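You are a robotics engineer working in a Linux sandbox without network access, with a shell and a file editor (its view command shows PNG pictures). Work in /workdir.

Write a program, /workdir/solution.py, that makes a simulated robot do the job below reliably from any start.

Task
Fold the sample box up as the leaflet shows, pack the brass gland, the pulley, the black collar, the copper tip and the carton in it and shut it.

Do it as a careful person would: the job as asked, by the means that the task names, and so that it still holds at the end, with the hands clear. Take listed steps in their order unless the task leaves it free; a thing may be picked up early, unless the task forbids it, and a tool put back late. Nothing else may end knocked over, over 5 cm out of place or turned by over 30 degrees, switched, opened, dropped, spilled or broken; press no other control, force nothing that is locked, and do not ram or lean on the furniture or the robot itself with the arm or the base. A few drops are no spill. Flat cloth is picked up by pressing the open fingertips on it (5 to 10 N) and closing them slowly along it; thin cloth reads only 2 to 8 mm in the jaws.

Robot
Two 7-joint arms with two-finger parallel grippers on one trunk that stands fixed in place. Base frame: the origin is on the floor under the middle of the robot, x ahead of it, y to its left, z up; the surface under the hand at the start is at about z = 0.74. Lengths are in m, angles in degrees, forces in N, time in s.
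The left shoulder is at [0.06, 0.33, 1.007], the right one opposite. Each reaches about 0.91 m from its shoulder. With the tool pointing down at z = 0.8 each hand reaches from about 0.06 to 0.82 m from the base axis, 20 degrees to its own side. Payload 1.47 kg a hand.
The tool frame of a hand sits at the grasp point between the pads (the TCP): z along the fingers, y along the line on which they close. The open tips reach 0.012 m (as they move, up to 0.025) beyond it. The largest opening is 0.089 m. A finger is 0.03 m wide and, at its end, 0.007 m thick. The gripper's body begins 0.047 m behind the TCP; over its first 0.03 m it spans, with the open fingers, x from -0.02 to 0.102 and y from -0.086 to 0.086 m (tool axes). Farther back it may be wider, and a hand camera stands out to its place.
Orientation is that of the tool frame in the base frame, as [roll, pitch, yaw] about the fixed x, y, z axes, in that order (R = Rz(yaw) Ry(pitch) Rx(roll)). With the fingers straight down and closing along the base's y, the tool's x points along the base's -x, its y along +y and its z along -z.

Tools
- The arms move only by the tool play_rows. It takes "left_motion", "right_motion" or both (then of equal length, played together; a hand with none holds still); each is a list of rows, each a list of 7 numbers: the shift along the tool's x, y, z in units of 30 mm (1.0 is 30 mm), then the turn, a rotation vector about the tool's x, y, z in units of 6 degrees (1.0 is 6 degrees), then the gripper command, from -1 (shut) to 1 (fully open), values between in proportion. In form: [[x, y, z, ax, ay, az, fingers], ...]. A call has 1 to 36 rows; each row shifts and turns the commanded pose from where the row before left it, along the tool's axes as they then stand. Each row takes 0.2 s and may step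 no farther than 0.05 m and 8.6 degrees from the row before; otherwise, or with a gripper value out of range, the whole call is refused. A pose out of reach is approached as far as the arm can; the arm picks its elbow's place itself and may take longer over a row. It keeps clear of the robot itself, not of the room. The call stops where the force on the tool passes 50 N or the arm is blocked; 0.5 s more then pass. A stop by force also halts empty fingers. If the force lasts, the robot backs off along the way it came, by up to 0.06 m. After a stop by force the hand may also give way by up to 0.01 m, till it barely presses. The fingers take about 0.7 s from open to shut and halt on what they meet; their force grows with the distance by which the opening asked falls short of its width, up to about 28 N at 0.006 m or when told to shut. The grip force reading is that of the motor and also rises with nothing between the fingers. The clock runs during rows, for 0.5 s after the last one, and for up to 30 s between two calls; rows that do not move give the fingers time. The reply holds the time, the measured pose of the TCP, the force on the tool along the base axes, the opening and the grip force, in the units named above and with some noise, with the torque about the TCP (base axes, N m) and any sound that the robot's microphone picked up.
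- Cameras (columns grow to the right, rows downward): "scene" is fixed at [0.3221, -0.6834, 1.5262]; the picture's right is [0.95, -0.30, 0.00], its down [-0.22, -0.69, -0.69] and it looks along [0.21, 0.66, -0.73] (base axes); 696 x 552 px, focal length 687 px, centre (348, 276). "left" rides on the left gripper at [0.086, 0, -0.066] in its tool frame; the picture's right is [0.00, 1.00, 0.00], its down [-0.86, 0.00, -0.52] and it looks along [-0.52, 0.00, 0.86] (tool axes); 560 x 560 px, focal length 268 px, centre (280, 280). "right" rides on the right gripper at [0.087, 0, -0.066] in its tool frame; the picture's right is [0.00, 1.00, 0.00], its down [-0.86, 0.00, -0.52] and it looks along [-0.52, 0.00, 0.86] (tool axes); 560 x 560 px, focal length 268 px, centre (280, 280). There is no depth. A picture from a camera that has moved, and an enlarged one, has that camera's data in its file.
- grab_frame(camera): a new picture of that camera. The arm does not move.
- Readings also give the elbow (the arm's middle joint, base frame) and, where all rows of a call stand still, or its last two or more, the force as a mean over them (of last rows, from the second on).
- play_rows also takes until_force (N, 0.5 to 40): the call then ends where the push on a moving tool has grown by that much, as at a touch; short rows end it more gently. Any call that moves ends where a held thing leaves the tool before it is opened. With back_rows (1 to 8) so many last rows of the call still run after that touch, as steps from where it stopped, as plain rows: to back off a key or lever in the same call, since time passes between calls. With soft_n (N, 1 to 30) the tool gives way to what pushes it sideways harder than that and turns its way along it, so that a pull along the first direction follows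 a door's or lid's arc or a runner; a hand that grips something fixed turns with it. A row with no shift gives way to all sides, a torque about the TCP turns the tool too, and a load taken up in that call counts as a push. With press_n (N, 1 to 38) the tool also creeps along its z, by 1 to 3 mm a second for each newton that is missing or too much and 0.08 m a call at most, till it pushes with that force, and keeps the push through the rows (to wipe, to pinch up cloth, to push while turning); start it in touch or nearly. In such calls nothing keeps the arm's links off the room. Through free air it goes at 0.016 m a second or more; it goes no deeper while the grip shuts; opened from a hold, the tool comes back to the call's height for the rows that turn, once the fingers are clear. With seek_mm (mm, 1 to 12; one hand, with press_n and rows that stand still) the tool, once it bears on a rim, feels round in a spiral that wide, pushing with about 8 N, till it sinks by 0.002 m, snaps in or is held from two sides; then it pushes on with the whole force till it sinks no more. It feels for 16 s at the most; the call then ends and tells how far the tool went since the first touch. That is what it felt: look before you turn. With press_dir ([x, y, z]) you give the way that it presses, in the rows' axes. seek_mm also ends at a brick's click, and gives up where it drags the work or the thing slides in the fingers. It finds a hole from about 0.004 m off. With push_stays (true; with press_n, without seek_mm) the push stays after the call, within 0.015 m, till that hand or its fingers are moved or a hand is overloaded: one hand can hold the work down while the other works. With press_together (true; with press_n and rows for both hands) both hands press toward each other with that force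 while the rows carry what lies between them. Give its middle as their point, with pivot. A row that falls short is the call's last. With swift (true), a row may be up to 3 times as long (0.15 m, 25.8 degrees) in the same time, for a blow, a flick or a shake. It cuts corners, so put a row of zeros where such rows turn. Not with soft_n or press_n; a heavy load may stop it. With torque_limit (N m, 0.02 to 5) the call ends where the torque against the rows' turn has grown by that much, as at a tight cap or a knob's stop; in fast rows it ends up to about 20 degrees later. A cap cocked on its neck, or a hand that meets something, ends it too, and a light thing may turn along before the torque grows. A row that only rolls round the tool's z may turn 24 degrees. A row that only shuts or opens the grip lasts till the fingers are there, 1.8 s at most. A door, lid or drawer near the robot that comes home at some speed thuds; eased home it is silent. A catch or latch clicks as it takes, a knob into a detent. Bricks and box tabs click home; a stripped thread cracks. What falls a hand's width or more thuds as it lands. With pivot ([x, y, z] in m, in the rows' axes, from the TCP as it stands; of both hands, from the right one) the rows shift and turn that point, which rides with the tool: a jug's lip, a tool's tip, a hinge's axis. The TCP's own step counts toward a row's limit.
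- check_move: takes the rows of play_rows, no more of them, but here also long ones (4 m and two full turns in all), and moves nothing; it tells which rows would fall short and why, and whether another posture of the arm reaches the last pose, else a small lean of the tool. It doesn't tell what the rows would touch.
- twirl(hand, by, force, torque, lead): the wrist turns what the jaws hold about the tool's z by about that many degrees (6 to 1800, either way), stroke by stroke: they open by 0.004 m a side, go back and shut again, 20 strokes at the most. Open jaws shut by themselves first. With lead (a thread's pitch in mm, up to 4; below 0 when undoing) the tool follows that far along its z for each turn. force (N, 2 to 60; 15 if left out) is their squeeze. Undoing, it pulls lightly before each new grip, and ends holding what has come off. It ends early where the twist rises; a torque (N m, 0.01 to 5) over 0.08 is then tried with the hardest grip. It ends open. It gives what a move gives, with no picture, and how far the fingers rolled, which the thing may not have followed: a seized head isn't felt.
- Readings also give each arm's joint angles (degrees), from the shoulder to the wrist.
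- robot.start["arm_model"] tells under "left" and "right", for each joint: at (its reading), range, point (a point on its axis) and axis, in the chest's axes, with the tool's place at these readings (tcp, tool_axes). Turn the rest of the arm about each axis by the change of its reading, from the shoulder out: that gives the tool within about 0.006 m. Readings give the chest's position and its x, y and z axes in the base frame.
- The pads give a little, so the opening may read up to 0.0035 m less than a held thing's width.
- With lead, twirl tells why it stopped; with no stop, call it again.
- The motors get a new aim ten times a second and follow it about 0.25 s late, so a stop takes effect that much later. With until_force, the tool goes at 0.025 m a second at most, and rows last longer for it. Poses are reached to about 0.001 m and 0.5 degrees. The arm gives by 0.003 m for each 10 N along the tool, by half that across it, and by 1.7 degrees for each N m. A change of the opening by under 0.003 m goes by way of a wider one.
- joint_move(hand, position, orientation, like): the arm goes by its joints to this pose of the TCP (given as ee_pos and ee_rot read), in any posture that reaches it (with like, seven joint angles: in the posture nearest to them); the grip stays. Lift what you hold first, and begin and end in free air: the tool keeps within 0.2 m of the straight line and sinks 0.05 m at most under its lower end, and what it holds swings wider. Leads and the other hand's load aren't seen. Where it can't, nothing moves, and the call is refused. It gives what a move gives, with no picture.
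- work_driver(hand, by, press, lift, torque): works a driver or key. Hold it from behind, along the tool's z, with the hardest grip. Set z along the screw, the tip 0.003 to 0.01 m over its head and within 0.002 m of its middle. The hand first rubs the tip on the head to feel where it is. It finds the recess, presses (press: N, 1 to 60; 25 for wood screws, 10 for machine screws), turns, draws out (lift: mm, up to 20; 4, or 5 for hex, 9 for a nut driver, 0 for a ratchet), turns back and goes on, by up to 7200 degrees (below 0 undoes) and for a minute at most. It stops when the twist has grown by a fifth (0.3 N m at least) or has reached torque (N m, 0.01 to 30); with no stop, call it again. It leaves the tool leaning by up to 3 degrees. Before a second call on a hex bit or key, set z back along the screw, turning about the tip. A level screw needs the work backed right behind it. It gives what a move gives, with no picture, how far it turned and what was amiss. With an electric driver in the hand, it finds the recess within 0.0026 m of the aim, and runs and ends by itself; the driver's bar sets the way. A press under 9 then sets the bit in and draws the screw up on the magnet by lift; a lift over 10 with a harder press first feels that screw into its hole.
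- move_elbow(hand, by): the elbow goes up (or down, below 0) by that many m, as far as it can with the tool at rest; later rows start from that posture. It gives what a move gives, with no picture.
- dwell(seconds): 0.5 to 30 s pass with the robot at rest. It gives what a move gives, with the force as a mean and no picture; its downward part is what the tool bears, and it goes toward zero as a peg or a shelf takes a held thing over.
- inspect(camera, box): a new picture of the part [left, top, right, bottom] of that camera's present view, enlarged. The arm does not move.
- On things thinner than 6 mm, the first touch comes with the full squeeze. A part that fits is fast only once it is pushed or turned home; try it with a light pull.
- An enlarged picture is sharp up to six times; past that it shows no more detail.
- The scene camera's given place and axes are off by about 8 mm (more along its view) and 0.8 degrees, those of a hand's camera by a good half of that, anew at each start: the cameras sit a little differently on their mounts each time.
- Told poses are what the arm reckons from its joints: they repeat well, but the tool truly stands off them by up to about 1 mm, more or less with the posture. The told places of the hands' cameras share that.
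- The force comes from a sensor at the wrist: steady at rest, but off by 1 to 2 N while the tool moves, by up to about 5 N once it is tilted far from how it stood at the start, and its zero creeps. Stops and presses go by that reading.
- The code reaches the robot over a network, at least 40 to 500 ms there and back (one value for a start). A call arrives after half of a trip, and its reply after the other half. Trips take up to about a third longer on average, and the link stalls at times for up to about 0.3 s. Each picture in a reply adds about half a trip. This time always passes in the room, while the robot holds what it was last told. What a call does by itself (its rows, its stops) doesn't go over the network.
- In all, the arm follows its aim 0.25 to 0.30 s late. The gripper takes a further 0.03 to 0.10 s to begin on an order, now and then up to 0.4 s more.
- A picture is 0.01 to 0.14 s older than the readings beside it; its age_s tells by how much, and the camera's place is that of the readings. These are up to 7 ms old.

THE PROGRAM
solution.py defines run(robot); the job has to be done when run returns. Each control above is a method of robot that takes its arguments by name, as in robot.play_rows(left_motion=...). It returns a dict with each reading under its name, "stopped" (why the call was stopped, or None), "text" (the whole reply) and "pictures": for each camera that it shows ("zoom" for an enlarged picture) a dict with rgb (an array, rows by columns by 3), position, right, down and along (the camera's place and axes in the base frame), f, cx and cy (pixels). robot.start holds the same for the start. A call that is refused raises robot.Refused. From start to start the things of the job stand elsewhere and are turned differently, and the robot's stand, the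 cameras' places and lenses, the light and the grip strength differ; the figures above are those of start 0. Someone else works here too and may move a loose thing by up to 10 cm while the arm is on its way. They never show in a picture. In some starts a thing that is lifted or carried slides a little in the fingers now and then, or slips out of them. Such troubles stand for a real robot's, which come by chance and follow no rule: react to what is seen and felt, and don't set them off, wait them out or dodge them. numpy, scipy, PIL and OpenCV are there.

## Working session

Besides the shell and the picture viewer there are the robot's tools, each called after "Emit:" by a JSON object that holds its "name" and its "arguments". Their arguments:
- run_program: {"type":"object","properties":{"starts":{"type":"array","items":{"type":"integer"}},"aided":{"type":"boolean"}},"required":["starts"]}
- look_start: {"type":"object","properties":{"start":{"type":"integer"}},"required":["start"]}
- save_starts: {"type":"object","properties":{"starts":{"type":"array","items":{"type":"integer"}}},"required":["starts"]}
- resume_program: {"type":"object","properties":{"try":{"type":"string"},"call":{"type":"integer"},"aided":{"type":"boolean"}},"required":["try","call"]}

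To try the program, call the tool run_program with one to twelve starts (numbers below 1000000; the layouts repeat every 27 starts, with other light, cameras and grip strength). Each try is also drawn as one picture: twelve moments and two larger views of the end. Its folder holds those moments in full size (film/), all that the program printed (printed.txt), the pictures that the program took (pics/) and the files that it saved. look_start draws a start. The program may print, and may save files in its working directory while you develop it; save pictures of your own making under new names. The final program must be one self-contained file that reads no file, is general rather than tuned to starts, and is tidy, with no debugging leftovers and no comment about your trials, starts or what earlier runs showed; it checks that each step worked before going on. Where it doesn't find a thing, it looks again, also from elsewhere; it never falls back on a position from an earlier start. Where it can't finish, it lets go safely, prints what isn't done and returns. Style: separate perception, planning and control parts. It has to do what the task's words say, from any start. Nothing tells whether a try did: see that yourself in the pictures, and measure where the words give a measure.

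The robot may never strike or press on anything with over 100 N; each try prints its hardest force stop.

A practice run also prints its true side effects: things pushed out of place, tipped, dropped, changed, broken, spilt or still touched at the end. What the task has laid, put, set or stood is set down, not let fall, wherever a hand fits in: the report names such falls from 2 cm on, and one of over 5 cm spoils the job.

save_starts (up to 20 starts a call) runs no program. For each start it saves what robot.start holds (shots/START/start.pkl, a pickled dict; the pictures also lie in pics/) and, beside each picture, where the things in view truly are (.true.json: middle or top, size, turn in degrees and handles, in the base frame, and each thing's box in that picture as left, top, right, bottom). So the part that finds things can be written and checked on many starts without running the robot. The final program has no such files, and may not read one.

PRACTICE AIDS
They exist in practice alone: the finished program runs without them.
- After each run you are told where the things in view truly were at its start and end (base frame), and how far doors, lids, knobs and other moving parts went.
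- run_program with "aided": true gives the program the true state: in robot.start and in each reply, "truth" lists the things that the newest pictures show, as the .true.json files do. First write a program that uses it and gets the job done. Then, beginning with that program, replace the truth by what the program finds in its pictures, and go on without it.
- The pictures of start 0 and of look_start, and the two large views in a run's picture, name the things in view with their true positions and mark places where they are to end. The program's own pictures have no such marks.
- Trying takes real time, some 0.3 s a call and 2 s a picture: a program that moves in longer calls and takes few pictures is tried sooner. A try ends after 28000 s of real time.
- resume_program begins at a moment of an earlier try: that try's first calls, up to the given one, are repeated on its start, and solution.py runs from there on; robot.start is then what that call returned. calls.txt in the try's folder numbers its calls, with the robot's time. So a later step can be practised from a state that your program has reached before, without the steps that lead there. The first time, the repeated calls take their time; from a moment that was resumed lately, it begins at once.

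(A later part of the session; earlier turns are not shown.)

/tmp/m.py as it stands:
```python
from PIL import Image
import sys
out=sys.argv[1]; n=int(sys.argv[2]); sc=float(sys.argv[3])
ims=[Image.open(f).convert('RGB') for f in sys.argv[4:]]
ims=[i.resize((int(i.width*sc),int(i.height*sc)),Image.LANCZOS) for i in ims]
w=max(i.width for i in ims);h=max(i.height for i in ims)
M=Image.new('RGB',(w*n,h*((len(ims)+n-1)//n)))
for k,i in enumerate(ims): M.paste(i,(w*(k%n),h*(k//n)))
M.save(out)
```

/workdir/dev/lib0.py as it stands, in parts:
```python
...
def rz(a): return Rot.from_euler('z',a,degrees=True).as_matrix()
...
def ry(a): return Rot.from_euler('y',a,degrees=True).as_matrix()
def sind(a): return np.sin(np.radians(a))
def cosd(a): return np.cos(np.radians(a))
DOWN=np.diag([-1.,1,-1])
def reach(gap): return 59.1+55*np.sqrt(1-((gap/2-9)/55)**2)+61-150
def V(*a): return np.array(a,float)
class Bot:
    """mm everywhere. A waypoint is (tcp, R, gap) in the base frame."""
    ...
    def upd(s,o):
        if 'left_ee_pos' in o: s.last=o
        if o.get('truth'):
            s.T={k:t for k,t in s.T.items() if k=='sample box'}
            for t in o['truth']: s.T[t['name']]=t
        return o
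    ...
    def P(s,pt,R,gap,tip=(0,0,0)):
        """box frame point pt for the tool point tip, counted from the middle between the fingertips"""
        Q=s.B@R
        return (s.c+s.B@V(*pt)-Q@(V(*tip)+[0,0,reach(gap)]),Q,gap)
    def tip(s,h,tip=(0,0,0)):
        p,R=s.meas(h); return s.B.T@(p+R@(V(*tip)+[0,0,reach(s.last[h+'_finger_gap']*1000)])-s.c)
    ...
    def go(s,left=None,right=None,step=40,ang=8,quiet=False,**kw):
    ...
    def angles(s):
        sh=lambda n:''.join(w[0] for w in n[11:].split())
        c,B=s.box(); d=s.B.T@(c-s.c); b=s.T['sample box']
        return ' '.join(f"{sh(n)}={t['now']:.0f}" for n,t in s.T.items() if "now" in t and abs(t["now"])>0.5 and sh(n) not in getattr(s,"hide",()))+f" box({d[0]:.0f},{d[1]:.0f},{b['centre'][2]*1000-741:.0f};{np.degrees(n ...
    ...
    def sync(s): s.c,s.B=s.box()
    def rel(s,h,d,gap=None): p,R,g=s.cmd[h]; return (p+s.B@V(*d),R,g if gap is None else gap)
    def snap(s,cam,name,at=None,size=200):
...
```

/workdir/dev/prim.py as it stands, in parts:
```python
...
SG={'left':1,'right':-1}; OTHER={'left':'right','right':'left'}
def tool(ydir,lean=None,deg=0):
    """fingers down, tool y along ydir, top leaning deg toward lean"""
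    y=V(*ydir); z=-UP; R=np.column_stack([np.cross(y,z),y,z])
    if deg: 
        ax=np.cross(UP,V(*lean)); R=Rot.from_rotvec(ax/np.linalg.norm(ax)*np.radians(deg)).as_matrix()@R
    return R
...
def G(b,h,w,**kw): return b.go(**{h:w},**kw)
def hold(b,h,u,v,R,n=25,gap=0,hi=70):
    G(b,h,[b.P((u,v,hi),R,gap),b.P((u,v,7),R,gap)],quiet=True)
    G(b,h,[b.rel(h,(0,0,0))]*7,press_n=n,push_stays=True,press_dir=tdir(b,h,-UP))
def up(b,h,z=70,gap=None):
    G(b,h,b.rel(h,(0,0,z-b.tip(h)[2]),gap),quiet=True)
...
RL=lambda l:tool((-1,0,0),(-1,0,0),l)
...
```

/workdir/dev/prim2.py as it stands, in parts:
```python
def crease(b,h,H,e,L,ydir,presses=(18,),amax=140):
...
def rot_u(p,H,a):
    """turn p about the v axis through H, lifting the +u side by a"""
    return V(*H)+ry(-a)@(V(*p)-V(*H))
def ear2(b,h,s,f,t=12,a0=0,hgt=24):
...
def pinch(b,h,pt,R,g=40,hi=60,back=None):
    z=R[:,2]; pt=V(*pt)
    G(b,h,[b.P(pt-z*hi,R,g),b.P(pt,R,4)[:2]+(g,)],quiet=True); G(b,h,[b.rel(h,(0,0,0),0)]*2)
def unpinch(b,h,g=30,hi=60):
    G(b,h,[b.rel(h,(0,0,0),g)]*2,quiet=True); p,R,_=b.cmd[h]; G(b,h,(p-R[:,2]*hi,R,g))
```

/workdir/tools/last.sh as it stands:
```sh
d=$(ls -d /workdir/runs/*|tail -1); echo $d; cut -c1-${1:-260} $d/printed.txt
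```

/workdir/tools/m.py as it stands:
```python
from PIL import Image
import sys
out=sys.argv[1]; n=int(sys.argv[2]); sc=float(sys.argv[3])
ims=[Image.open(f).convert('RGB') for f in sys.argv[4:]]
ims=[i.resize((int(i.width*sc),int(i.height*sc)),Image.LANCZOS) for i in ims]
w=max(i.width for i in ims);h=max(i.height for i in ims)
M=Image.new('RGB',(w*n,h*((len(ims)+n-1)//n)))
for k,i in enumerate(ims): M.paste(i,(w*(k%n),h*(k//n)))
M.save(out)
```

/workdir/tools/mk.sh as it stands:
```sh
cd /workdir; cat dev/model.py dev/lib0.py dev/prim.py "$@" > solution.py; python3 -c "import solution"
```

Emit:
{"name": "resume_program", "arguments": {"try": "037_start11", "call": 225, "aided": true}}

```text
start 11: the program ran to its end; ended at 414 s after 22 calls; force stops 0; side effects: none; picture: runs/039_start11/film.png
truly, at the start (base frame, m): sample box middle [0.503, 0.021, 0.741], turned -101.0 degrees; brass gland middle [0.526, 0.219, 0.753], turned -54.0 degrees; sample box inside top [0.505, 0.021, 0.743], turned -101.0 degrees; pulley middle [0.592, 0.441, 0.75], turned -177.0 degrees; black collar middle [0.609, 0.279, 0.749], turned 46.0 degrees; copper tip middle [0.416, -0.266, 0.755], turned 46.0 degrees; carton middle [0.558, -0.275, 0.751], turned 36.0 degrees; sample box right side middle [0.483, -0.086, 0.741], turned to 0.0 degrees (shut 90.0, open 0.0); sample box right front ear middle [0.39, -0.069, 0.741], turned to -0.0 degrees (shut 90.0, open 0.0); sample box right back ear middle [0.572, -0.103, 0.741], turned to 0.0 degrees (shut 90.0, open 0.0); sample box left front ear middle [0.43, 0.146, 0.741], turned to -0.0 degrees (shut 90.0, open 0.0); sample box left side middle [0.523, 0.128, 0.741], turned to 0.0 degrees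 (shut 90.0, open 0.0); sample box front wall middle [0.413, 0.038, 0.741], turned to -0.0 degrees (shut 90.0, open 0.0); sample box wall top middle [0.387, 0.043, 0.741], turned to -0.0 degrees (shut 90.0, open 0.0); sample box inner wall middle [0.362, 0.047, 0.741], turned to 0.0 degrees (shut 90.0, open 0.0); sample box back wall middle [0.593, 0.004, 0.741], turned to -0.0 degrees (shut 90.0, open 0.0)
truly, at the end (base frame, m): sample box middle [0.357, -0.1, 0.741], turned -108.0 degrees; brass gland middle [0.526, 0.219, 0.753], turned -54.0 degrees; sample box inside top [0.359, -0.101, 0.743], turned -108.0 degrees; pulley middle [0.592, 0.441, 0.75], turned -177.0 degrees; black collar middle [0.609, 0.279, 0.749], turned 46.0 degrees; copper tip middle [0.416, -0.266, 0.755], turned 46.0 degrees; carton middle [0.558, -0.275, 0.751], turned 36.0 degrees; sample box right lid wing middle [0.394, -0.198, 0.836], turned to 90.8 degrees (shut 90.0, open 0.0); sample box left front ear middle [0.312, -0.025, 0.764], turned to 89.6 degrees (shut 90.0, open 0.0); sample box lid flap middle [0.403, -0.115, 0.894], turned to 91.7 degrees (shut 90.0, open 0.0); sample box lid middle [0.435, -0.125, 0.838], turned to 55.3 degrees (shut 90.0, open 0.0); sample box right back ear middle [0.402, -0.178, 0.764], turned to 89.1 degrees (shut 90.0, open 0.0); sample box left side middle [0.384, -0.018, 0.764], turned to 89.6 degrees (shut 90.0, open 0.0); sample box right side middle [0.331, -0.183, 0.764], turned to 90.6 degrees (shut 90.0, open 0.0); sample box wall top middle [0.294, -0.08, 0.787], turned to 83.3 degrees (shut 90.0, open 0.0); sample box front wall middle [0.291, -0.079, 0.764], turned to 89.4 degrees (shut 90.0, open 0.0)
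truly, parts that move: sample box right side turns from 90 (shut) to 0 (open) degrees: 0 at the start, 0 to 90.6 on the way, 90.6 at the end; sample box right front ear turns from 90 (shut) to 0 (open) degrees: -0 at the start, -0 to -0 on the way, -0 at the end; sample box right back ear turns from 90 (shut) to 0 (open) degrees: 0 at the start, 0 to 91.3 on the way, 89.1 at the end; sample box left front ear turns from 90 (shut) to 0 (open) degrees: -0 at the start, -0 to 89.6 on the way, 89.6 at the end; sample box left side turns from 90 (shut) to 0 (open) degrees: 0 at the start, 0 to 89.6 on the way, 89.6 at the end; sample box front wall turns from 90 (shut) to 0 (open) degrees: -0 at the start, -0 to 90 on the way, 89.4 at the end; sample box wall top turns from 90 (shut) to 0 (open) degrees: -0 at the start, -0 to 83.4 on the way, 83.3 at the end; sample box inner wall turns from 90 (shut) to 0 (open) degrees: 0 at the start, 0 to 95.7 on the way, 95.7 at the end
2 t384 L tip[-70.8  50.4  51.8] F[ 0.1  0.  -0.2] g0.0 R tip[  60.3 -200.6  149.8] F[ 0.3 -0.1 -0.2] g69.8  lbe=90 rlw=91 bw=31 box(0,0,0;0,0)
3 t386 L tip[-70.2  49.6  46.7] F[-1.7  3.9 15.8] g0.0 R tip[  60.2 -200.3  149.9] F[ 0.2 -0.1  0. ] g69.8  lbe=90 rlw=91 bw=31 box(0,0,0;0,0)
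[-55.8  49.5  50.7]
4 t389 R tip[195.1 -39.2  79.8] F[0.2 0.2 0.3] g69.8  lf=92 rlw=91 llw=90 box(0,0,0;0,0)
5 t390 R tip[123.8 -41.3 139. ] F[ 0.4 -0.4 -0.1] g69.8  lf=92 rlw=91 l=4 llw=90 box(0,-1,1;0,0)
6 t392 R tip[ 43.7 -39.2 165. ] F[ 0.9 -0.2  0. ] g69.8  lf=92 rlw=91 l=7 llw=90 box(0,-1,1;0,1)
7 t394 R tip[ -7.6 -38.8 153.3] F[0.9 0.  0.8] g65.2  lf=92 rlw=91 l=22 llw=90 box(0,-1,1;0,0)
8 t395 R tip[-23.9 -39.1 118.4] F[0.6 0.3 0.7] g42.1  lf=92 l=46 rlw=91 llw=90 box(0,-1,0;0,0)
9 t397 R tip[-28.6 -39.6  94.2] F[-0.8  1.7  2.5] g29.9  lf=108 l=67 rlw=91 llw=90 box(0,-1,0;0,0)
10 t398 R tip[-33.6 -39.8  81.9] F[-1.   1.1  2.7] g30.2  lf=105 l=75 rlw=91 llw=90 box(0,-1,0;0,0)
11 t400 R tip[-37.3 -40.   73.7] F[-2.1 -0.5  2.7] g31.0  lf=99 l=80 rlw=91 llw=90 box(0,-1,0;0,0)
stopped in row 4 (right hand): the held thing left the tool; the commanded pose is now the measured one
12 t402 R tip[-38.9 -40.1  67.7] F[ 0.1 -0.6  0.3] g29.5 STOP row 4 (the held thing left the tool; the comma lf=98 l=83 rlw=91 llw=90 box(2,0,1;1,0)
13 t404 L tip[-100.4  130.6   99.4] F[ 0.  -0.1 -0.5] g0.0  lf=92 l=83 rlw=91 rbe=89 box(2,0,0;1,0)
14 t405 R tip[-39.7 -39.3  58.2] F[ 0.4 -0.6  0.7] g29.5  lf=92 l=88 rlw=91 rbe=89 box(2,0,0;1,0)
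15 t406 R tip[-39.9 -39.7  47.8] F[ 0.1 -0.5  0.7] g29.2  lf=92 l=93 rlw=91 rbe=90 box(3,0,0;1,0)
16 t407 R tip[-39.8 -39.5  46.4] F[ 0.2 -2.3  5.8] g29.5  lf=92 l=94 rlw=91 rbe=90 box(3,0,0;1,0)
17 t409 R tip[-39.3 -39.5  45.3] F[-0.6 -4.5 14.9] g29.9  lf=92 l=95 rlw=91 rbe=90 box(3,0,0;1,0)
18 t410 R tip[-40.8 -39.8  60.2] F[ 0.2 -0.6  0.5] g29.5  lf=92 l=87 rlw=91 rbe=89 box(2,-1,0;1,0)
19 t411 R tip[-41.3 -39.1 100.7] F[-0.1  0.3  0.5] g29.5  lf=92 l=68 rlw=91 llw=90 box(-6,-1,0;-2,0)
20 t414 R tip[  19.5 -288.7  159.7] F[ 0.1 -0.3 -0.1] g29.5  rlw=91 lf=92 l=55 rbe=89 box(-18,-88,0;-18,0)
rlw=91 lf=92 l=55 rbe=89 box(-18,-88,0;-18,0)
```

```bash
cd /workdir
cat > dev/e16.py <<'E'
D2=lambda x:V(cosd(x),0,sind(x))
def lidpt(bw,A,s): return V(69.2,0,1.5)+45.1*D2(bw)+s*D2(A)+1.5*D2(A-90)
def lidpush(b,A,v=-15,l=6):
    gap=np.interp(A,(90,125),(70,88)); bw=min(89,A-np.interp(A,(30,90),(0,9))); l=np.interp(A,(110,150),(6,0)); R=RL(-l+1e-6)
    p=lidpt(bw,A,129)-(-R[:,2])*14 if A<90-l else lidpt(bw,A,np.interp(A,(100,150),(115,92)))
    p[1]=v
    return b.P(p,R,gap,(0,-gap/2,0))
def tuck(b,A,f,s,d=24,bw=87,v=-15):
    p1=lidpt(bw,A,s); p2=lidpt(bw,A,128.3)-1.5*D2(A-90)+d*D2(A+f)+1.5*D2(A+f-90)
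    x=p1-p2; R=RL(np.degrees(np.arctan2(x[2],x[0]))+1e-6); m=(p1+p2)/2; m[1]=v
    return b.P(m,R,np.linalg.norm(x))
def prep(b):
    RH=tool((0,1,0),(-1,0,0),25); h='right'; e=V(1,0,0)
    b.go(left=b.P((145,100,100),RH,0),right=b.P((255,-130,100),tool((1,0,0),e,6),60),quiet=True)
    b.go(left=b.P((145,0,70),RH,0),right=b.P((255,0,80),tool((1,0,0),e,6),60),quiet=True)
    hold(b,'left',145,0,RH,30); b.sync()
    crease(b,h,(242.6,0,1.5),e,35.5,(1,0,0),(),amax=118)
    up(b,'left',80)
    b.go(left=b.P((60,120,100),DOWN,48),right=b.P((150,-150,100),DOWN,40),quiet=True)
    b.go(left=b.P((100,100,100),DOWN,48),right=b.P((-10,-100,100),DOWN,40),quiet=True)
    pinch(b,'right',(-10,-87,18),DOWN); b.sync()
    ear2(b,'left',1,1,0,70)
    unpinch(b,'right'); pinch(b,'left',(-10,87,18),DOWN); b.sync()
    ear2(b,'right',-1,1,0,70)
    unpinch(b,'left'); pinch(b,'right',(-10,-87,18),DOWN); b.sync()
    h='left'
    G(b,h,[b.P((175,130,110),rz(y)@DOWN,40) for y in (0,90,179)],ang=23,quiet=True)
    R=tool((0,-1,0),(1,0,0),25); pt=(178,81.6,14); H=(69.2,0,1.5)
    pinch(b,h,pt,R)
    G(b,h,[b.P(rot_u(pt,H,x),ry(-x)@R,4)[:2]+(0,) for x in list(np.arange(5,96,5))+list(np.arange(90,39,-10))])
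    unpinch(b,h); unpinch(b,'right'); b.sync()
def close(b):
    h='right'
    b.go(left=[b.P((-20,150,150),tool((0,-1,0)),40)],right=[b.P((60,-200,150),rz(y)@DOWN,70) for y in (0,-90,-180,-270)],ang=23,quiet=True)
    pinch(b,'left',(-25,87,35),tool((0,-1,0),(-1,0,0),45),30); b.sync()
    w=lidpush(b,31); G(b,h,[(w[0]+V(22,0,70),*w[1:]),(w[0]+V(12,0,0),*w[1:])])
    G(b,h,[lidpush(b,A) for A in np.arange(31,137,5)])
    unpinch(b,'left',20,50); RB=tool((0,-1,0),(1,0,0),30)
    G(b,'left',[b.P((-40,170,90),tool((0,-1,0),(-1,0,0),20),30),b.P((110,170,70),RB,70),b.P((110,-10,30),RB,70)]); b.sync()
    G(b,'left',b.P((73,-10,22),RB,70,(-15,0,0)))
    G(b,h,[lidpush(b,A) for A in (142,148,155)])
    for A,f,s in ((155,50,97),(155,70,92),(155,90,88),(156,110,85),(161,110,85),(166.5,108,85)):
        G(b,h,[tuck(b,A,f,s)]*2)
    p,R,g=tuck(b,166.5,108,85); G(b,h,[(p+b.B@V(-12,0,0),R,g+24)]*2)
    for A in (171,176,181):
        p=lidpt(88,A,85); p[1]=-15; G(b,h,[b.P(p,RL(8),75,(0,-37.5,0))]*2)
    for N in (6,12):
        G(b,h,[b.rel(h,(0,0,0))]*5,press_n=N)
    G(b,h,b.rel(h,(0,0,15)));G(b,h,b.rel(h,(0,0,90)));G(b,'left',b.rel('left',(40,0,0)))
    b.go(right=b.rel(h,(60,-250,40)),left=b.rel('left',(20,200,100)))
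    b.snap('scene','g2',(0,0,50),260); print(b.angles()); b.upd(b.r.dwell(seconds=10)); b.snap('scene','g3',(0,0,50),260); print(b.angles())
def run(robot):
    b=Bot(robot); b.hide='lfe rfe wt iw fw ls rs'.split(); b.yd={'left':(0,1,0),'right':(0,1,0)}
    prep(b); print('prep done',b.n); close(b)
E
sh tools/mk.sh dev/prim2.py dev/e16.py
```

```text
(no output)
```

Emit:
{"name": "resume_program", "arguments": {"try": "035_start11", "call": 171, "aided": true}}

```text
start 11: the program ran to its end; ended at 433 s after 78 calls; force stops 3, the hardest at 66 N; side effects: sample box on the floor; picture: runs/040_start11/film.png
truly, at the start (base frame, m): sample box middle [0.503, 0.021, 0.741], turned -101.0 degrees; brass gland middle [0.526, 0.219, 0.753], turned -54.0 degrees; sample box inside top [0.505, 0.021, 0.743], turned -101.0 degrees; pulley middle [0.592, 0.441, 0.75], turned -177.0 degrees; black collar middle [0.609, 0.279, 0.749], turned 46.0 degrees; copper tip middle [0.416, -0.266, 0.755], turned 46.0 degrees; carton middle [0.558, -0.275, 0.751], turned 36.0 degrees; sample box right side middle [0.483, -0.086, 0.741], turned to 0.0 degrees (shut 90.0, open 0.0); sample box right front ear middle [0.39, -0.069, 0.741], turned to -0.0 degrees (shut 90.0, open 0.0); sample box right back ear middle [0.572, -0.103, 0.741], turned to 0.0 degrees (shut 90.0, open 0.0); sample box left front ear middle [0.43, 0.146, 0.741], turned to -0.0 degrees (shut 90.0, open 0.0); sample box left side middle [0.523, 0.128, 0.741], turned to 0.0 degrees (shut 90.0, open 0.0); sample box front wall middle [0.413, 0.038, 0.741], turned to -0.0 degrees (shut 90.0, open 0.0); sample box wall top middle [0.387, 0.043, 0.741], turned to -0.0 degrees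 (shut 90.0, open 0.0); sample box inner wall middle [0.362, 0.047, 0.741], turned to 0.0 degrees (shut 90.0, open 0.0); sample box back wall middle [0.593, 0.004, 0.741], turned to -0.0 degrees (shut 90.0, open 0.0)
truly, at the end (base frame, m): sample box middle [0.17, -0.282, 0.001], turned -63.0 degrees; brass gland middle [0.526, 0.219, 0.753], turned -54.0 degrees; sample box inside top [0.171, -0.281, 0.003], turned -63.0 degrees; pulley middle [0.592, 0.441, 0.75], turned -177.0 degrees; black collar middle [0.609, 0.279, 0.749], turned 46.0 degrees; copper tip middle [0.416, -0.266, 0.755], turned 46.0 degrees; carton middle [0.558, -0.275, 0.751], turned 36.0 degrees
truly, parts that move: sample box right side turns from 90 (shut) to 0 (open) degrees: 0 at the start, 0 to 90.8 on the way, 90.4 at the end; sample box right front ear turns from 90 (shut) to 0 (open) degrees: -0 at the start, -0 to -0 on the way, -0 at the end; sample box right back ear turns from 90 (shut) to 0 (open) degrees: 0 at the start, 0 to 172 on the way, 91 at the end; sample box left front ear turns from 90 (shut) to 0 (open) degrees: -0 at the start, -0 to -0 on the way, -0 at the end; sample box left side turns from 90 (shut) to 0 (open) degrees: 0 at the start, 0 to 90.2 on the way, 90.2 at the end; sample box front wall turns from 90 (shut) to 0 (open) degrees: -0 at the start, -0 to 89.4 on the way, 89.4 at the end; sample box wall top turns from 90 (shut) to 0 (open) degrees: -0 at the start, -0 to 83.7 on the way, 82.3 at the end; sample box inner wall turns from 90 (shut) to 0 (open) degrees: 0 at the start, 0 to 96.7 on the way, 96.7 at the end
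 lf=57 rlw=90 bw=84 rbe=90 llw=89 box(-52,0,0;-0,0)
59 t400 R tip[-36.3 -11.1  99.3] F[ 1.4 -4.5 20. ] g54.7  l=19 lf=101 rlw=90 bw=90 llw=89 rbe=90 lbe=90 box(-61,3,1;-0,0)
60 t402 R tip[-32.9 -10.8  93.8] F[ 2.5 -1.8 16.6] g54.7  l=36 lf=102 rlw=90 bw=79 llw=89 rbe=90 lbe=90 box(-61,4,1;-0,0)
61 t402 R tip[-28.7 -10.9  89.7] F[ 2.7 -0.1 14.7] g51.5  l=45 lf=106 rlw=90 bw=72 llw=89 rbe=90 lbe=90 box(-61,4,1;-0,0)
62 t404 R tip[-24.  -11.2  85.2] F[ 3.   1.6 11.6] g49.3  l=54 lf=109 rlw=90 bw=65 llw=89 rbe=90 lbe=90 box(-62,3,1;-0,0)
63 t405 R tip[-25.4 -11.4  79.8] F[ 3.4 -0.  14.4] g49.3  l=63 lf=109 rlw=90 bw=61 rbe=90 llw=89 lbe=90 box(-63,3,1;-0,0)
64 t409 R tip[-28.   -9.5  78.4] F[ -2.9 -10.6  51.3] g46.4  l=64 lf=114 rlw=90 bw=62 rbe=93 llw=89 lbe=93 box(-64,5,-1;-0,1)
65 t410 R tip[-46.9  -8.7  79.9] F[-9.2 -6.5 38.1] g68.4  l=64 lf=94 rlw=88 bw=62 rbe=96 llw=88 lbe=97 box(-64,6,-4;-0,8)
66 t411 R tip[-45.2  -7.9  82.2] F[1.3 1.1 4.6] g75.2 STOP row 3 ( passed its limit  l=61 lf=73 rlw=87 bw=65 llw=88 rbe=95 box(-60,7,-1;-0,4) stops so far: 1, the hardest at 66 N
67 t412 R tip[-45.   -6.9  81.7] F[-1.3 -1.5  5.8] g75.2 STOP row 2 ( passed its limit  l=62 lf=72 rlw=88 bw=66 llw=88 rbe=96 box(-58,8,-1;-0,3) stops so far: 2, the hardest at 66 N
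68 t413 R tip[-43.1  -6.   81.8] F[-1.1 -1.7  4.9] g75.2 STOP row 3 ( passed its limit  l=61 lf=73 rlw=88 bw=66 llw=88 rbe=97 box(-58,8,0;-0,2) stops so far: 3, the hardest at 66 N
69 t415 R tip[-42.8  -5.7  81.5] F[-1.  -1.1  5.9] g75.2  l=61 lf=73 rlw=88 bw=66 llw=88 rbe=97 box(-58,9,0;0,2) stops so far: 3, the hardest at 66 N
70 t416 R tip[-41.9  -5.5  81.1] F[-1.6 -1.  10.7] g75.2  l=61 lf=74 rlw=88 bw=67 llw=87 rbe=99 box(-57,9,0;0,1) stops so far: 3, the hardest at 66 N
71 t417 R tip[-42.3  -6.2  91.5] F[-0.3  0.3  0.5] g75.2  l=53 lf=71 rlw=87 bw=67 llw=87 rbe=91 lbe=91 box(-57,8,-2;-0,6) stops so far: 3, the hardest at 66 N
72 t419 R tip[-42.6  -6.7 181.7] F[ 0.1  0.1 -0.7] g75.2  lf=51 l=25 rlw=87 llw=87 bw=39 rbe=91 lbe=91 box(-72,8,-14;1,43) stops so far: 3, the hardest at 66 N
73 t420 L tip[124.8 -10.   14.6] F[ 0.5 -0.7 -0.6] g70.6  lf=51 l=25 rlw=87 llw=87 bw=39 rbe=91 lbe=91 box(-72,8,-14;1,43) stops so far: 3, the hardest at 66 N
74 t422 L tip[146.2 189.7 115.8] F[ 0.7 -0.7 -0.2] g70.6 R tip[  16.  -257.1  220.3] F[-0.1  0.1 -0.3] g75.2  l=28 rlw=87 lf=50 bw=41 rbe=91 llw=87 lbe=90 box(-79,-159,-114;0,69) stops so far: 3, the hardest at 66 N
 box(-148,-177,-658;-2,52)
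 box(-140,-275,-740;28,0)
```

```bash
cd /workdir && sh tools/last.sh 150 | sed -n '8,12p;22,36p'; sed -n '212,232p' runs/040_start11/calls.txt | tr '\n' ';'
```

```text
11 t308 R tip[241.3  -2.2  22. ] F[11.   0.4  2. ] g61.9  lf=32 rbe=71 lbe=70 rlw=92 llw=92 box(-1,-1,1;-0,0)
12 t310 R tip[234.6  -2.1  30. ] F[10.  -0.9  5. ] g61.9  lf=48 rbe=71 lbe=70 rlw=92 llw=92 box(-1,-1,1;-0,0)
13 t311 R tip[225.4  -2.2  36.3] F[ 7.8 -1.5  7.9] g61.6  lf=66 rbe=71 lbe=70 rlw=92 llw=92 box(-1,-1,1;-0,0)
14 t312 R tip[248.9   0.1  10.6] F[ 0.3 -0.3  0.2] g59.8  lf=30 rbe=71 lbe=70 rlw=92 llw=92 box(-1,-1,1;-0,0)
15 t315 R tip[220.2  -0.6  30.5] F[ 3.5 -1.9  1.6] g26.3  lf=109 rbe=71 lbe=70 rlw=92 llw=92 box(-1,-1,1;-0,0)
36 t348 R tip[ 45.8 -78.8  75.5] F[-0.2 -0.4 -0.2] g29.5  lbe=90 rbe=92 rlw=92 box(0,0,1;0,0)
38 t351 L tip[-9.  86.8 78.2] F[ 0.6  0.1 -0.1] g29.9  rbe=91 lbe=90 rlw=92 box(0,0,1;0,0)
40 t354 R tip[-10.5 -87.1  17.8] F[-0.1 -0.2  0.3] g2.9  rbe=91 lbe=90 rlw=92 llw=92 box(0,-1,1;0,0)
43 t360 L tip[178.   81.7  13.5] F[ 0.7 -0.1 -0.1] g2.9  llw=90 rbe=91 lf=57 lbe=90 box(1,0,1;0,0)
44 t367 L tip[144.6  81.4  81.4] F[ 2.1  2.2 -0.6] g2.9  llw=89 rbe=91 l=-5 lf=57 lbe=90 bw=42 box(0,0,2;0,1)
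46 t370 L tip[128.3  81.4 139. ] F[ 0.   0.2 -0.5] g29.9  rbe=91 llw=89 bw=32 lf=57 l=-2 lbe=90 box(0,0,2;0,1)
48 t372 R tip[ -9.8 -85.9  77.5] F[ 0.3 -0.1 -0.3] g29.9  llw=89 rbe=91 lf=57 l=-2 lbe=90 bw=31 box(1,0,0;0,0)
prep done 48
51 t381 L tip[-25.8  86.9  34.4] F[-0.3  0.3 -0.3] g3.2  lbe=90 bw=31 rlw=90 rbe=91 llw=89 box(-1,0,1;0,0)
52 t384 R tip[194.8 -15.1  79.4] F[ 0.3 -0.2  0. ] g69.8  lf=57 l=-2 rlw=90 llw=89 lbe=90 bw=31 box(1,-1,1;-0,0)
53 t390 R tip[-43.7 -15.4 118.1] F[ 1.4 -0.5  0.5] g88.6  lf=57 llw=89 l=44 rlw=90 lbe=90 box(0,0,1;-0,0)
55 t392 L tip[-59.4  87.5  69.3] F[-0.2  0.5 -0.8] g20.2  lf=57 l=42 llw=89 rlw=90 bw=91 box(-4,0,0;-1,0)
56 t396 L tip[108.7 -10.9  29.4] F[ 0.1 -0.6 -1.1] g70.6  lf=59 l=30 rlw=90 bw=78 llw=89 rbe=90 box(-57,1,0;-1,0)
57 t397 L tip[86.1 -9.3 14.5] F[ 0.7 -0.3 -0.3] g70.6  bw=77 lf=61 l=30 rbe=90 rlw=90 lbe=90 llw=89 box(-2,-0,1;-0,0)
58 t399 R tip[-56.8 -14.4  89.4] F[-0.5 -0.2  5.7] g88.9  l=44 lf=57 rlw=90 bw=84 rbe=90 llw=89 box(-52,0,0;-0,0)
212 357.1 s play_rows;213 359.0 s play_rows;214 360.5 s play_rows;215 367.2 s play_rows;216 368.5 s play_rows;217 369.6 s play_rows;218 371.1 s play_rows;219 372.2 s play_rows;220 376.9 s play_rows;221 379.7 s play_rows;222 381.1 s play_rows;223 383.6 s play_rows;224 389.6 s play_rows;225 390.9 s play_rows;226 391.9 s play_rows;227 395.9 s play_rows;228 397.2 s play_rows;229 398.7 s play_rows;230 400.3 s play_rows;231 401.5 s play_rows;232 402.5 s play_rows;
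```

```bash
cd /workdir
cat > /tmp/pack.py <<'E'
import numpy as np, itertools
from scipy.optimize import minimize
# name, half width along closing, half length across, round?, height
IT=[('carton',18,29,0,22),('pulley',24,24,1,20),('collar',19,19,1,18),('gland',17.5,17.5,1,26),('tip',14,14,1,30)]
TIPW={'carton':9,'pulley':8,'collar':8,'gland':6,'tip':14}
def outline(it,x):
    _,a,b,r,h=it; t=np.linspace(0,2*np.pi,24,endpoint=False)
    P=np.c_[a*np.cos(t),a*np.sin(t)] if r else np.array([(a*i,b*j) for i in(-1,-.5,0,.5,1) for j in(-1,-.6,-.2,.2,.6,1) if abs(i)==1 or abs(j)==1])
    return rot(P,x)
def rot(P,x):
    c,s=np.cos(x[2]),np.sin(x[2]); return P@np.array([[c,s],[-s,c]])+x[:2]
def sd(it,x,P):
    c,s=np.cos(x[2]),np.sin(x[2]); Q=(P-x[:2])@np.array([[c,-s],[s,c]])
    if it[3]: return np.hypot(*Q.T)-it[1]
    d=np.abs(Q)-[it[1],it[2]]; return np.hypot(*np.maximum(d,0).T)+np.minimum(d.max(1),0)
def fingers(it,x,w):
    h=it[1]+3; z=w-TIPW[it[0]]; out=h+(6+7*min(z,9)/9+max(0,z-9)*31/49)
    return rot(np.array([(s*a,b) for s in(-1,1) for a,bb in((h,15),(h+6,15),(out,12)) for b in(-bb,0,bb)]),x)
def margins(X,order):
    m=[]
    for k,i in enumerate(order):
        it=IT[i]; x=X[3*i:3*i+3]; P=outline(it,x)
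        m+=[P[:,0].min()+55,64-P[:,0].max(),79-P[:,1].max(),P[:,1].min()+79]
        F=fingers(it,x,47); m+=[F[:,0].min()+60.8,64.2-F[:,0].max(),85-F[:,1].max(),F[:,1].min()+85]
        for j in order[:k]:
            y=X[3*j:3*j+3]; m+=[sd(IT[j],y,P).min(),sd(it,x,outline(IT[j],y)).min(),sd(IT[j],y,fingers(it,x,3+IT[j][4])).min()]
    return np.array(m)
rng=np.random.default_rng(0); res=[]
import time; t0=time.time()
while time.time()-t0<200:
    order=list(rng.permutation(5)); X=np.c_[rng.uniform(-35,40,5),rng.uniform(-55,55,5),rng.uniform(0,3.14,5)*20].ravel()
    sc=np.tile([1,1,1/20],5)
    r=minimize(lambda z:-z[-1],np.r_[X,-20],jac=lambda z:np.r_[np.zeros(15),-1],constraints={'type':'ineq','fun':lambda z:margins(z[:-1]*sc,order)-z[-1]},method='SLSQP',options={'maxiter':40})
    X=r.x[:-1]*sc; res.append((margins(X,order).min(),order,X))
res.sort(key=lambda r:-r[0]); print(len(res))
for m,o,X in res[:6]: print('%.1f'%m,[(IT[i][0],round(X[3*i]),round(X[3*i+1]),round(np.degrees(X[3*i+2]))%180) for i in o])
E
python3 /tmp/pack.py
```

```text
304
2.8 [('pulley', -28, -20, 86), ('carton', 27, 30, 63), ('collar', -2, -57, 13), ('gland', 25, -29, 119), ('tip', -22, 36, 87)]
1.9 [('collar', -2, -47, 153), ('gland', 7, 55, 18), ('pulley', -29, 23, 108), ('tip', 34, -38, 90), ('carton', 24, 7, 64)]
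1.6 [('tip', 39, 10, 105), ('gland', -21, -31, 121), ('carton', 7, 48, 0), ('pulley', 22, -27, 122), ('collar', -35, 28, 97)]
1.2 [('carton', 13, 44, 33), ('collar', 44, -30, 91), ('gland', -36, -29, 81), ('pulley', -26, 23, 113), ('tip', 19, -6, 33)]
0.9 [('carton', 32, 31, 85), ('tip', -26, -39, 121), ('collar', 4, -5, 137), ('gland', 32, -30, 68), ('pulley', -30, 25, 88)]
0.5 [('tip', -19, 38, 83), ('pulley', 2, -16, 59), ('collar', 44, -27, 85), ('carton', 32, 31, 98), ('gland', -37, -31, 90)]
```

```bash
cd /workdir
cp /tmp/pack.py tools/pack.py; cat > dev/e17.py <<'E'
LAY=[('pulley',-28,-20,86,48,7),('carton',27,30,63,36,7),('black collar',-2,-57,13,38,6),('brass gland',25,-29,119,32,3),('copper tip',-22,36,87,28,10)]
ITEM={'pulley':(592,441,0),'carton':(558,-275,36),'black collar':(609,279,0),'brass gland':(526,219,-54),'copper tip':(416,-266,0)}
def W(p,yaw,gap): R=rz(yaw)@DOWN; return (V(*p)-R[:,2]*reach(gap),R,gap)
def run(robot):
    b=Bot(robot); b.hide='lfe rfe wt iw fw ls rs lbe rbe llw rlw lf'.split()
    G(b,'left',[b.P((100,200,170),tool((0,-1,0)),60),b.P((100,250,170),rz(90)@DOWN,60),b.P((100,280,170),DOWN,60)],quiet=True)
    G(b,'right',b.P((0,-250,150),DOWN,60),quiet=True)
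    for n,u,v,ang,wd,tw in LAY:
        x,y,yaw=ITEM[n]; h='left' if y>0 else 'right'
        yaw=(yaw+90)%180-90
        G(b,h,[W((x,y,900),yaw,wd+25),W((x,y,800),yaw,wd+25)],quiet=True); b.snap(h,'p_'+n.split()[-1])
        p=W((x,y,740+tw),yaw,wd)
        G(b,h,(*p[:2],wd+25),quiet=True); f0=b.upd(b.r.dwell(seconds=0.5))[h+'_mean force']
        G(b,h,[b.rel(h,(0,0,0),0)]*2); G(b,h,b.rel(h,(0,0,80)),quiet=True); f1=b.upd(b.r.dwell(seconds=1))[h+'_mean force']; print(n,'weight',np.array(f1)-f0)
        y2=(ang-90+90)%180-90; R=rz(y2)@DOWN
        G(b,h,[b.P((u,v,110),R,wd)[:2]+(0,),b.P((u,v,tw+3+6),R,wd)[:2]+(0,)])
        G(b,h,b.rel(h,(0,0,-9)),until_force=2,step=3)
        G(b,h,[b.rel(h,(0,0,0),wd+6)]*2,quiet=True); G(b,h,b.rel(h,(0,0,110)))
        G(b,h,b.P((0,250*SG[h],150),DOWN,60),quiet=True)
    b.snap('scene','g2',(0,0,30),260); print(b.angles())
E
sh tools/mk.sh dev/prim2.py dev/e17.py
```

```text
(no output)
```

Emit:
{"name": "resume_program", "arguments": {"try": "040_start11", "call": 219, "aided": true}}

```text
start 11: the program ran to its end; ended at 479 s after 64 calls; force stops 0; side effects: none; picture: runs/041_start11/film.png
truly, at the start (base frame, m): sample box middle [0.503, 0.021, 0.741], turned -101.0 degrees; brass gland middle [0.526, 0.219, 0.753], turned -54.0 degrees; sample box inside top [0.505, 0.021, 0.743], turned -101.0 degrees; pulley middle [0.592, 0.441, 0.75], turned -177.0 degrees; black collar middle [0.609, 0.279, 0.749], turned 46.0 degrees; copper tip middle [0.416, -0.266, 0.755], turned 46.0 degrees; carton middle [0.558, -0.275, 0.751], turned 36.0 degrees; sample box right side middle [0.483, -0.086, 0.741], turned to 0.0 degrees (shut 90.0, open 0.0); sample box right front ear middle [0.39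, -0.069, 0.741], turned to -0.0 degrees (shut 90.0, open 0.0); sample box right back ear middle [0.572, -0.103, 0.741], turned to 0.0 degrees (shut 90.0, open 0.0); sample box left front ear middle [0.43, 0.146, 0.741], turned to -0.0 degrees (shut 90.0, open 0.0); sample box left side middle [0.523, 0.128, 0.741], turned to 0.0 degrees (shut 90.0, open 0.0); sample box front wall middle [0.413, 0.038, 0.741], turned to -0.0 degrees (shut 90.0, open 0.0); sample box wall top middle [0.387, 0.043, 0.741], turned to -0.0 degrees (shut 90.0, open 0.0); sample box inner wall middle [0.362, 0.047, 0.741], turned to 0.0 degrees (shut 90.0, open 0.0); sample box back wall middle [0.593, 0.004, 0.741], turned to -0.0 degrees (shut 90.0, open 0.0)
truly, at the end (base frame, m): sample box middle [0.373, -0.01, 0.741], turned -90.0 degrees; brass gland middle [0.399, -0.04, 0.756], turned 25.0 degrees; sample box inside top [0.374, -0.01, 0.743], turned -90.0 degrees; pulley middle [0.346, -0.03, 0.753], turned 179.0 degrees; black collar middle [0.565, 0.208, 0.749], turned 60.0 degrees; carton middle [0.401, 0.019, 0.754], turned -27.0 degrees; sample box left side middle [0.372, 0.076, 0.764], turned to 89.8 degrees (shut 90.0, open 0.0); sample box right side middle [0.373, -0.097, 0.764], turned to 90.8 degrees (shut 90.0, open 0.0); sample box left back ear middle [0.438, 0.051, 0.764], turned to 90.3 degrees (shut 90.0, open 0.0); sample box right back ear middle [0.438, -0.071, 0.764], turned to 90.9 degrees (shut 90.0, open 0.0); sample box right lid wing middle [0.53, -0.092, 0.812], turned to 90.5 degrees (shut 90.0, open 0.0); sample box left lid wing middle [0.53, 0.072, 0.812], turned to 89.4 degrees (shut 90.0, open 0.0); sample box right front ear middle [0.307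, -0.068, 0.764], turned to 89.6 degrees (shut 90.0, open 0.0); sample box wall top middle [0.307, -0.01, 0.787], turned to 83.4 degrees (shut 90.0, open 0.0); sample box inner wall middle [0.31, -0.01, 0.765], turned to 95.6 degrees (shut 90.0, open 0.0); sample box front wall middle [0.303, -0.01, 0.764], turned to 89.4 degrees (shut 90.0, open 0.0)
truly, parts that move: sample box right side turns from 90 (shut) to 0 (open) degrees: 0 at the start, 0 to 90.8 on the way, 90.8 at the end; sample box right front ear turns from 90 (shut) to 0 (open) degrees: -0 at the start, -0 to 89.6 on the way, 89.6 at the end; sample box right back ear turns from 90 (shut) to 0 (open) degrees: 0 at the start, 0 to 172 on the way, 90.9 at the end; sample box left front ear turns from 90 (shut) to 0 (open) degrees: -0 at the start, -0 to -0 on the way, -0 at the end; sample box left side turns from 90 (shut) to 0 (open) degrees: 0 at the start, 0 to 89.8 on the way, 89.8 at the end; sample box front wall turns from 90 (shut) to 0 (open) degrees: -0 at the start, -0 to 89.4 on the way, 89.4 at the end; sample box wall top turns from 90 (shut) to 0 (open) degrees: -0 at the start, -0 to 83.7 on the way, 83.4 at the end; sample box inner wall turns from 90 (shut) to 0 (open) degrees: 0 at the start, 0 to 95.6 on the way, 95.6 at the end
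6 t388 L tip[218.9 451.    7.1] F[0.  0.2 2.3] g47.5  bw=31 l=-2 box(0,0,0;0,0)
pulley weight [-0.1 -0.  -0.9]
8 t395 L tip[-28.1 -20.5  15.2] F[ 0.1 -0.1 -1.2] g47.5  bw=31 l=-2 box(0,0,0;0,0)
9 t396 L tip[-27.7 -19.7  10. ] F[ 0.4 -0.2  0. ] g47.5 STOP row 3 (he force on the tool changed by as much bw=31 l=-2 box(0,0,0;0,0)
11 t399 L tip[-28.3 -19.2 121.1] F[ 0.3  0.1 -0.5] g53.6  bw=31 l=-2 box(0,0,0;0,0)
16 t408 R tip[ 184.4 -265.8    6.8] F[ 0.2 -0.1 -0.2] g36.0  l=-2 box(0,0,0;0,0)
carton weight [-0.  -0.1 -0.7]
18 t414 R tip[27.  29.8 13.9] F[-0.1 -0.3 -0.6] g36.0  l=-2 box(0,0,0;0,0)
19 t415 R tip[27.1 29.8  9.7] F[ 0.1 -0.4  0.1] g36.0 STOP row 3 ( changed by as muc l=-2 box(0,0,0;0,0)
21 t418 R tip[ 25.6  29.9 120.8] F[ 0.2 -0.2 -0.4] g42.1  l=-2 box(0,0,0;0,0)
26 t427 L tip[236.1 289.    6.1] F[ 0.4 -0.2 -0.4] g0.0  l=-2 box(0,0,0;0,0)
black collar weight [-0.  -0.  -0.1]
28 t433 L tip[ -1.3 -57.1  14.7] F[ 0.3 -0.2 -0.3] g0.0  l=-2 box(0,0,0;0,0)
29 t434 L tip[ -1.5 -57.1   6. ] F[ 0.5 -0.3 -0.3] g0.0  l=-2 box(0,0,0;0,0)
31 t437 L tip[ -1.7 -56.3 116.8] F[ 0.3 -0.5 -0.3] g43.9  l=-2 box(0,0,0;0,0)
36 t448 L tip[157.1 227.1  16.9] F[ 0.6 -1.3 22.2] g24.1  l=-2 bw=31 box(0,0,0;0,0)
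brass gland weight [-1.2 -1.9 -6.3]
38 t454 L tip[ 25.8 -30.2  17.3] F[1.4 0.8 7. ] g24.1  bw=31 l=-2 box(0,0,0;0,0)
39 t456 L tip[ 25.5 -30.3  17. ] F[ 0.2 -0.5 -0.3] g24.1 STOP row 2 (he force on the tool changed by as much bw=31 l=-2 box(0,0,0;0,0)
   off left [ 0.9 -0.4  5.5]
41 t458 L tip[ 24.9 -29.5 128.5] F[ 0.5 -0.1 -0.4] g38.5  bw=31 l=-2 box(0,0,0;0,0)
46 t467 R tip[  44.2 -256.8   10.9] F[ 0.2 -0.2  0.2] g28.1  bw=31 box(0,0,0;0,0)
copper tip weight [-0.   0.1 -1.2]
48 t472 R tip[-23.2  35.8  16.7] F[ 0.1 -0.4 -1.4] g28.1  bw=31 l=-2 box(0,0,0;0,0)
49 t474 R tip[-22.9  35.8  13.7] F[ 0.  -0.6 -0.1] g28.1 STOP row 3 ( changed by as muc bw=31 l=-2 box(0,0,0;0,0)
51 t476 R tip[-23.3  37.1 124.9] F[ 0.1 -0.2 -0.2] g33.8  bw=31 l=-2 box(0,0,0;0,0)
bw=31 l=-2 box(0,0,0;0,0)
```

```bash
cd /workdir && sh tools/last.sh 170 | head -24; d=$(ls -d runs/*|tail -1); python3 tools/m.py /tmp/a.png 3 0.8 $d/p_*.png $d/g2.png; tail -1 $d/calls.txt
```

```text
/workdir/runs/041_start11
6 t388 L tip[218.9 451.    7.1] F[0.  0.2 2.3] g47.5  bw=31 l=-2 box(0,0,0;0,0)
pulley weight [-0.1 -0.  -0.9]
8 t395 L tip[-28.1 -20.5  15.2] F[ 0.1 -0.1 -1.2] g47.5  bw=31 l=-2 box(0,0,0;0,0)
9 t396 L tip[-27.7 -19.7  10. ] F[ 0.4 -0.2  0. ] g47.5 STOP row 3 (he force on the tool changed by as much bw=31 l=-2 box(0,0,0;0,0)
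11 t399 L tip[-28.3 -19.2 121.1] F[ 0.3  0.1 -0.5] g53.6  bw=31 l=-2 box(0,0,0;0,0)
16 t408 R tip[ 184.4 -265.8    6.8] F[ 0.2 -0.1 -0.2] g36.0  l=-2 box(0,0,0;0,0)
carton weight [-0.  -0.1 -0.7]
18 t414 R tip[27.  29.8 13.9] F[-0.1 -0.3 -0.6] g36.0  l=-2 box(0,0,0;0,0)
19 t415 R tip[27.1 29.8  9.7] F[ 0.1 -0.4  0.1] g36.0 STOP row 3 ( changed by as muc l=-2 box(0,0,0;0,0)
21 t418 R tip[ 25.6  29.9 120.8] F[ 0.2 -0.2 -0.4] g42.1  l=-2 box(0,0,0;0,0)
26 t427 L tip[236.1 289.    6.1] F[ 0.4 -0.2 -0.4] g0.0  l=-2 box(0,0,0;0,0)
black collar weight [-0.  -0.  -0.1]
28 t433 L tip[ -1.3 -57.1  14.7] F[ 0.3 -0.2 -0.3] g0.0  l=-2 box(0,0,0;0,0)
29 t434 L tip[ -1.5 -57.1   6. ] F[ 0.5 -0.3 -0.3] g0.0  l=-2 box(0,0,0;0,0)
31 t437 L tip[ -1.7 -56.3 116.8] F[ 0.3 -0.5 -0.3] g43.9  l=-2 box(0,0,0;0,0)
36 t448 L tip[157.1 227.1  16.9] F[ 0.6 -1.3 22.2] g24.1  l=-2 bw=31 box(0,0,0;0,0)
brass gland weight [-1.2 -1.9 -6.3]
38 t454 L tip[ 25.8 -30.2  17.3] F[1.4 0.8 7. ] g24.1  bw=31 l=-2 box(0,0,0;0,0)
39 t456 L tip[ 25.5 -30.3  17. ] F[ 0.2 -0.5 -0.3] g24.1 STOP row 2 (he force on the tool changed by as much bw=31 l=-2 box(0,0,0;0,0)
   off left [ 0.9 -0.4  5.5]
41 t458 L tip[ 24.9 -29.5 128.5] F[ 0.5 -0.1 -0.4] g38.5  bw=31 l=-2 box(0,0,0;0,0)
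46 t467 R tip[  44.2 -256.8   10.9] F[ 0.2 -0.2  0.2] g28.1  bw=31 box(0,0,0;0,0)
copper tip weight [-0.   0.1 -1.2]
283 478.9 s inspect
```

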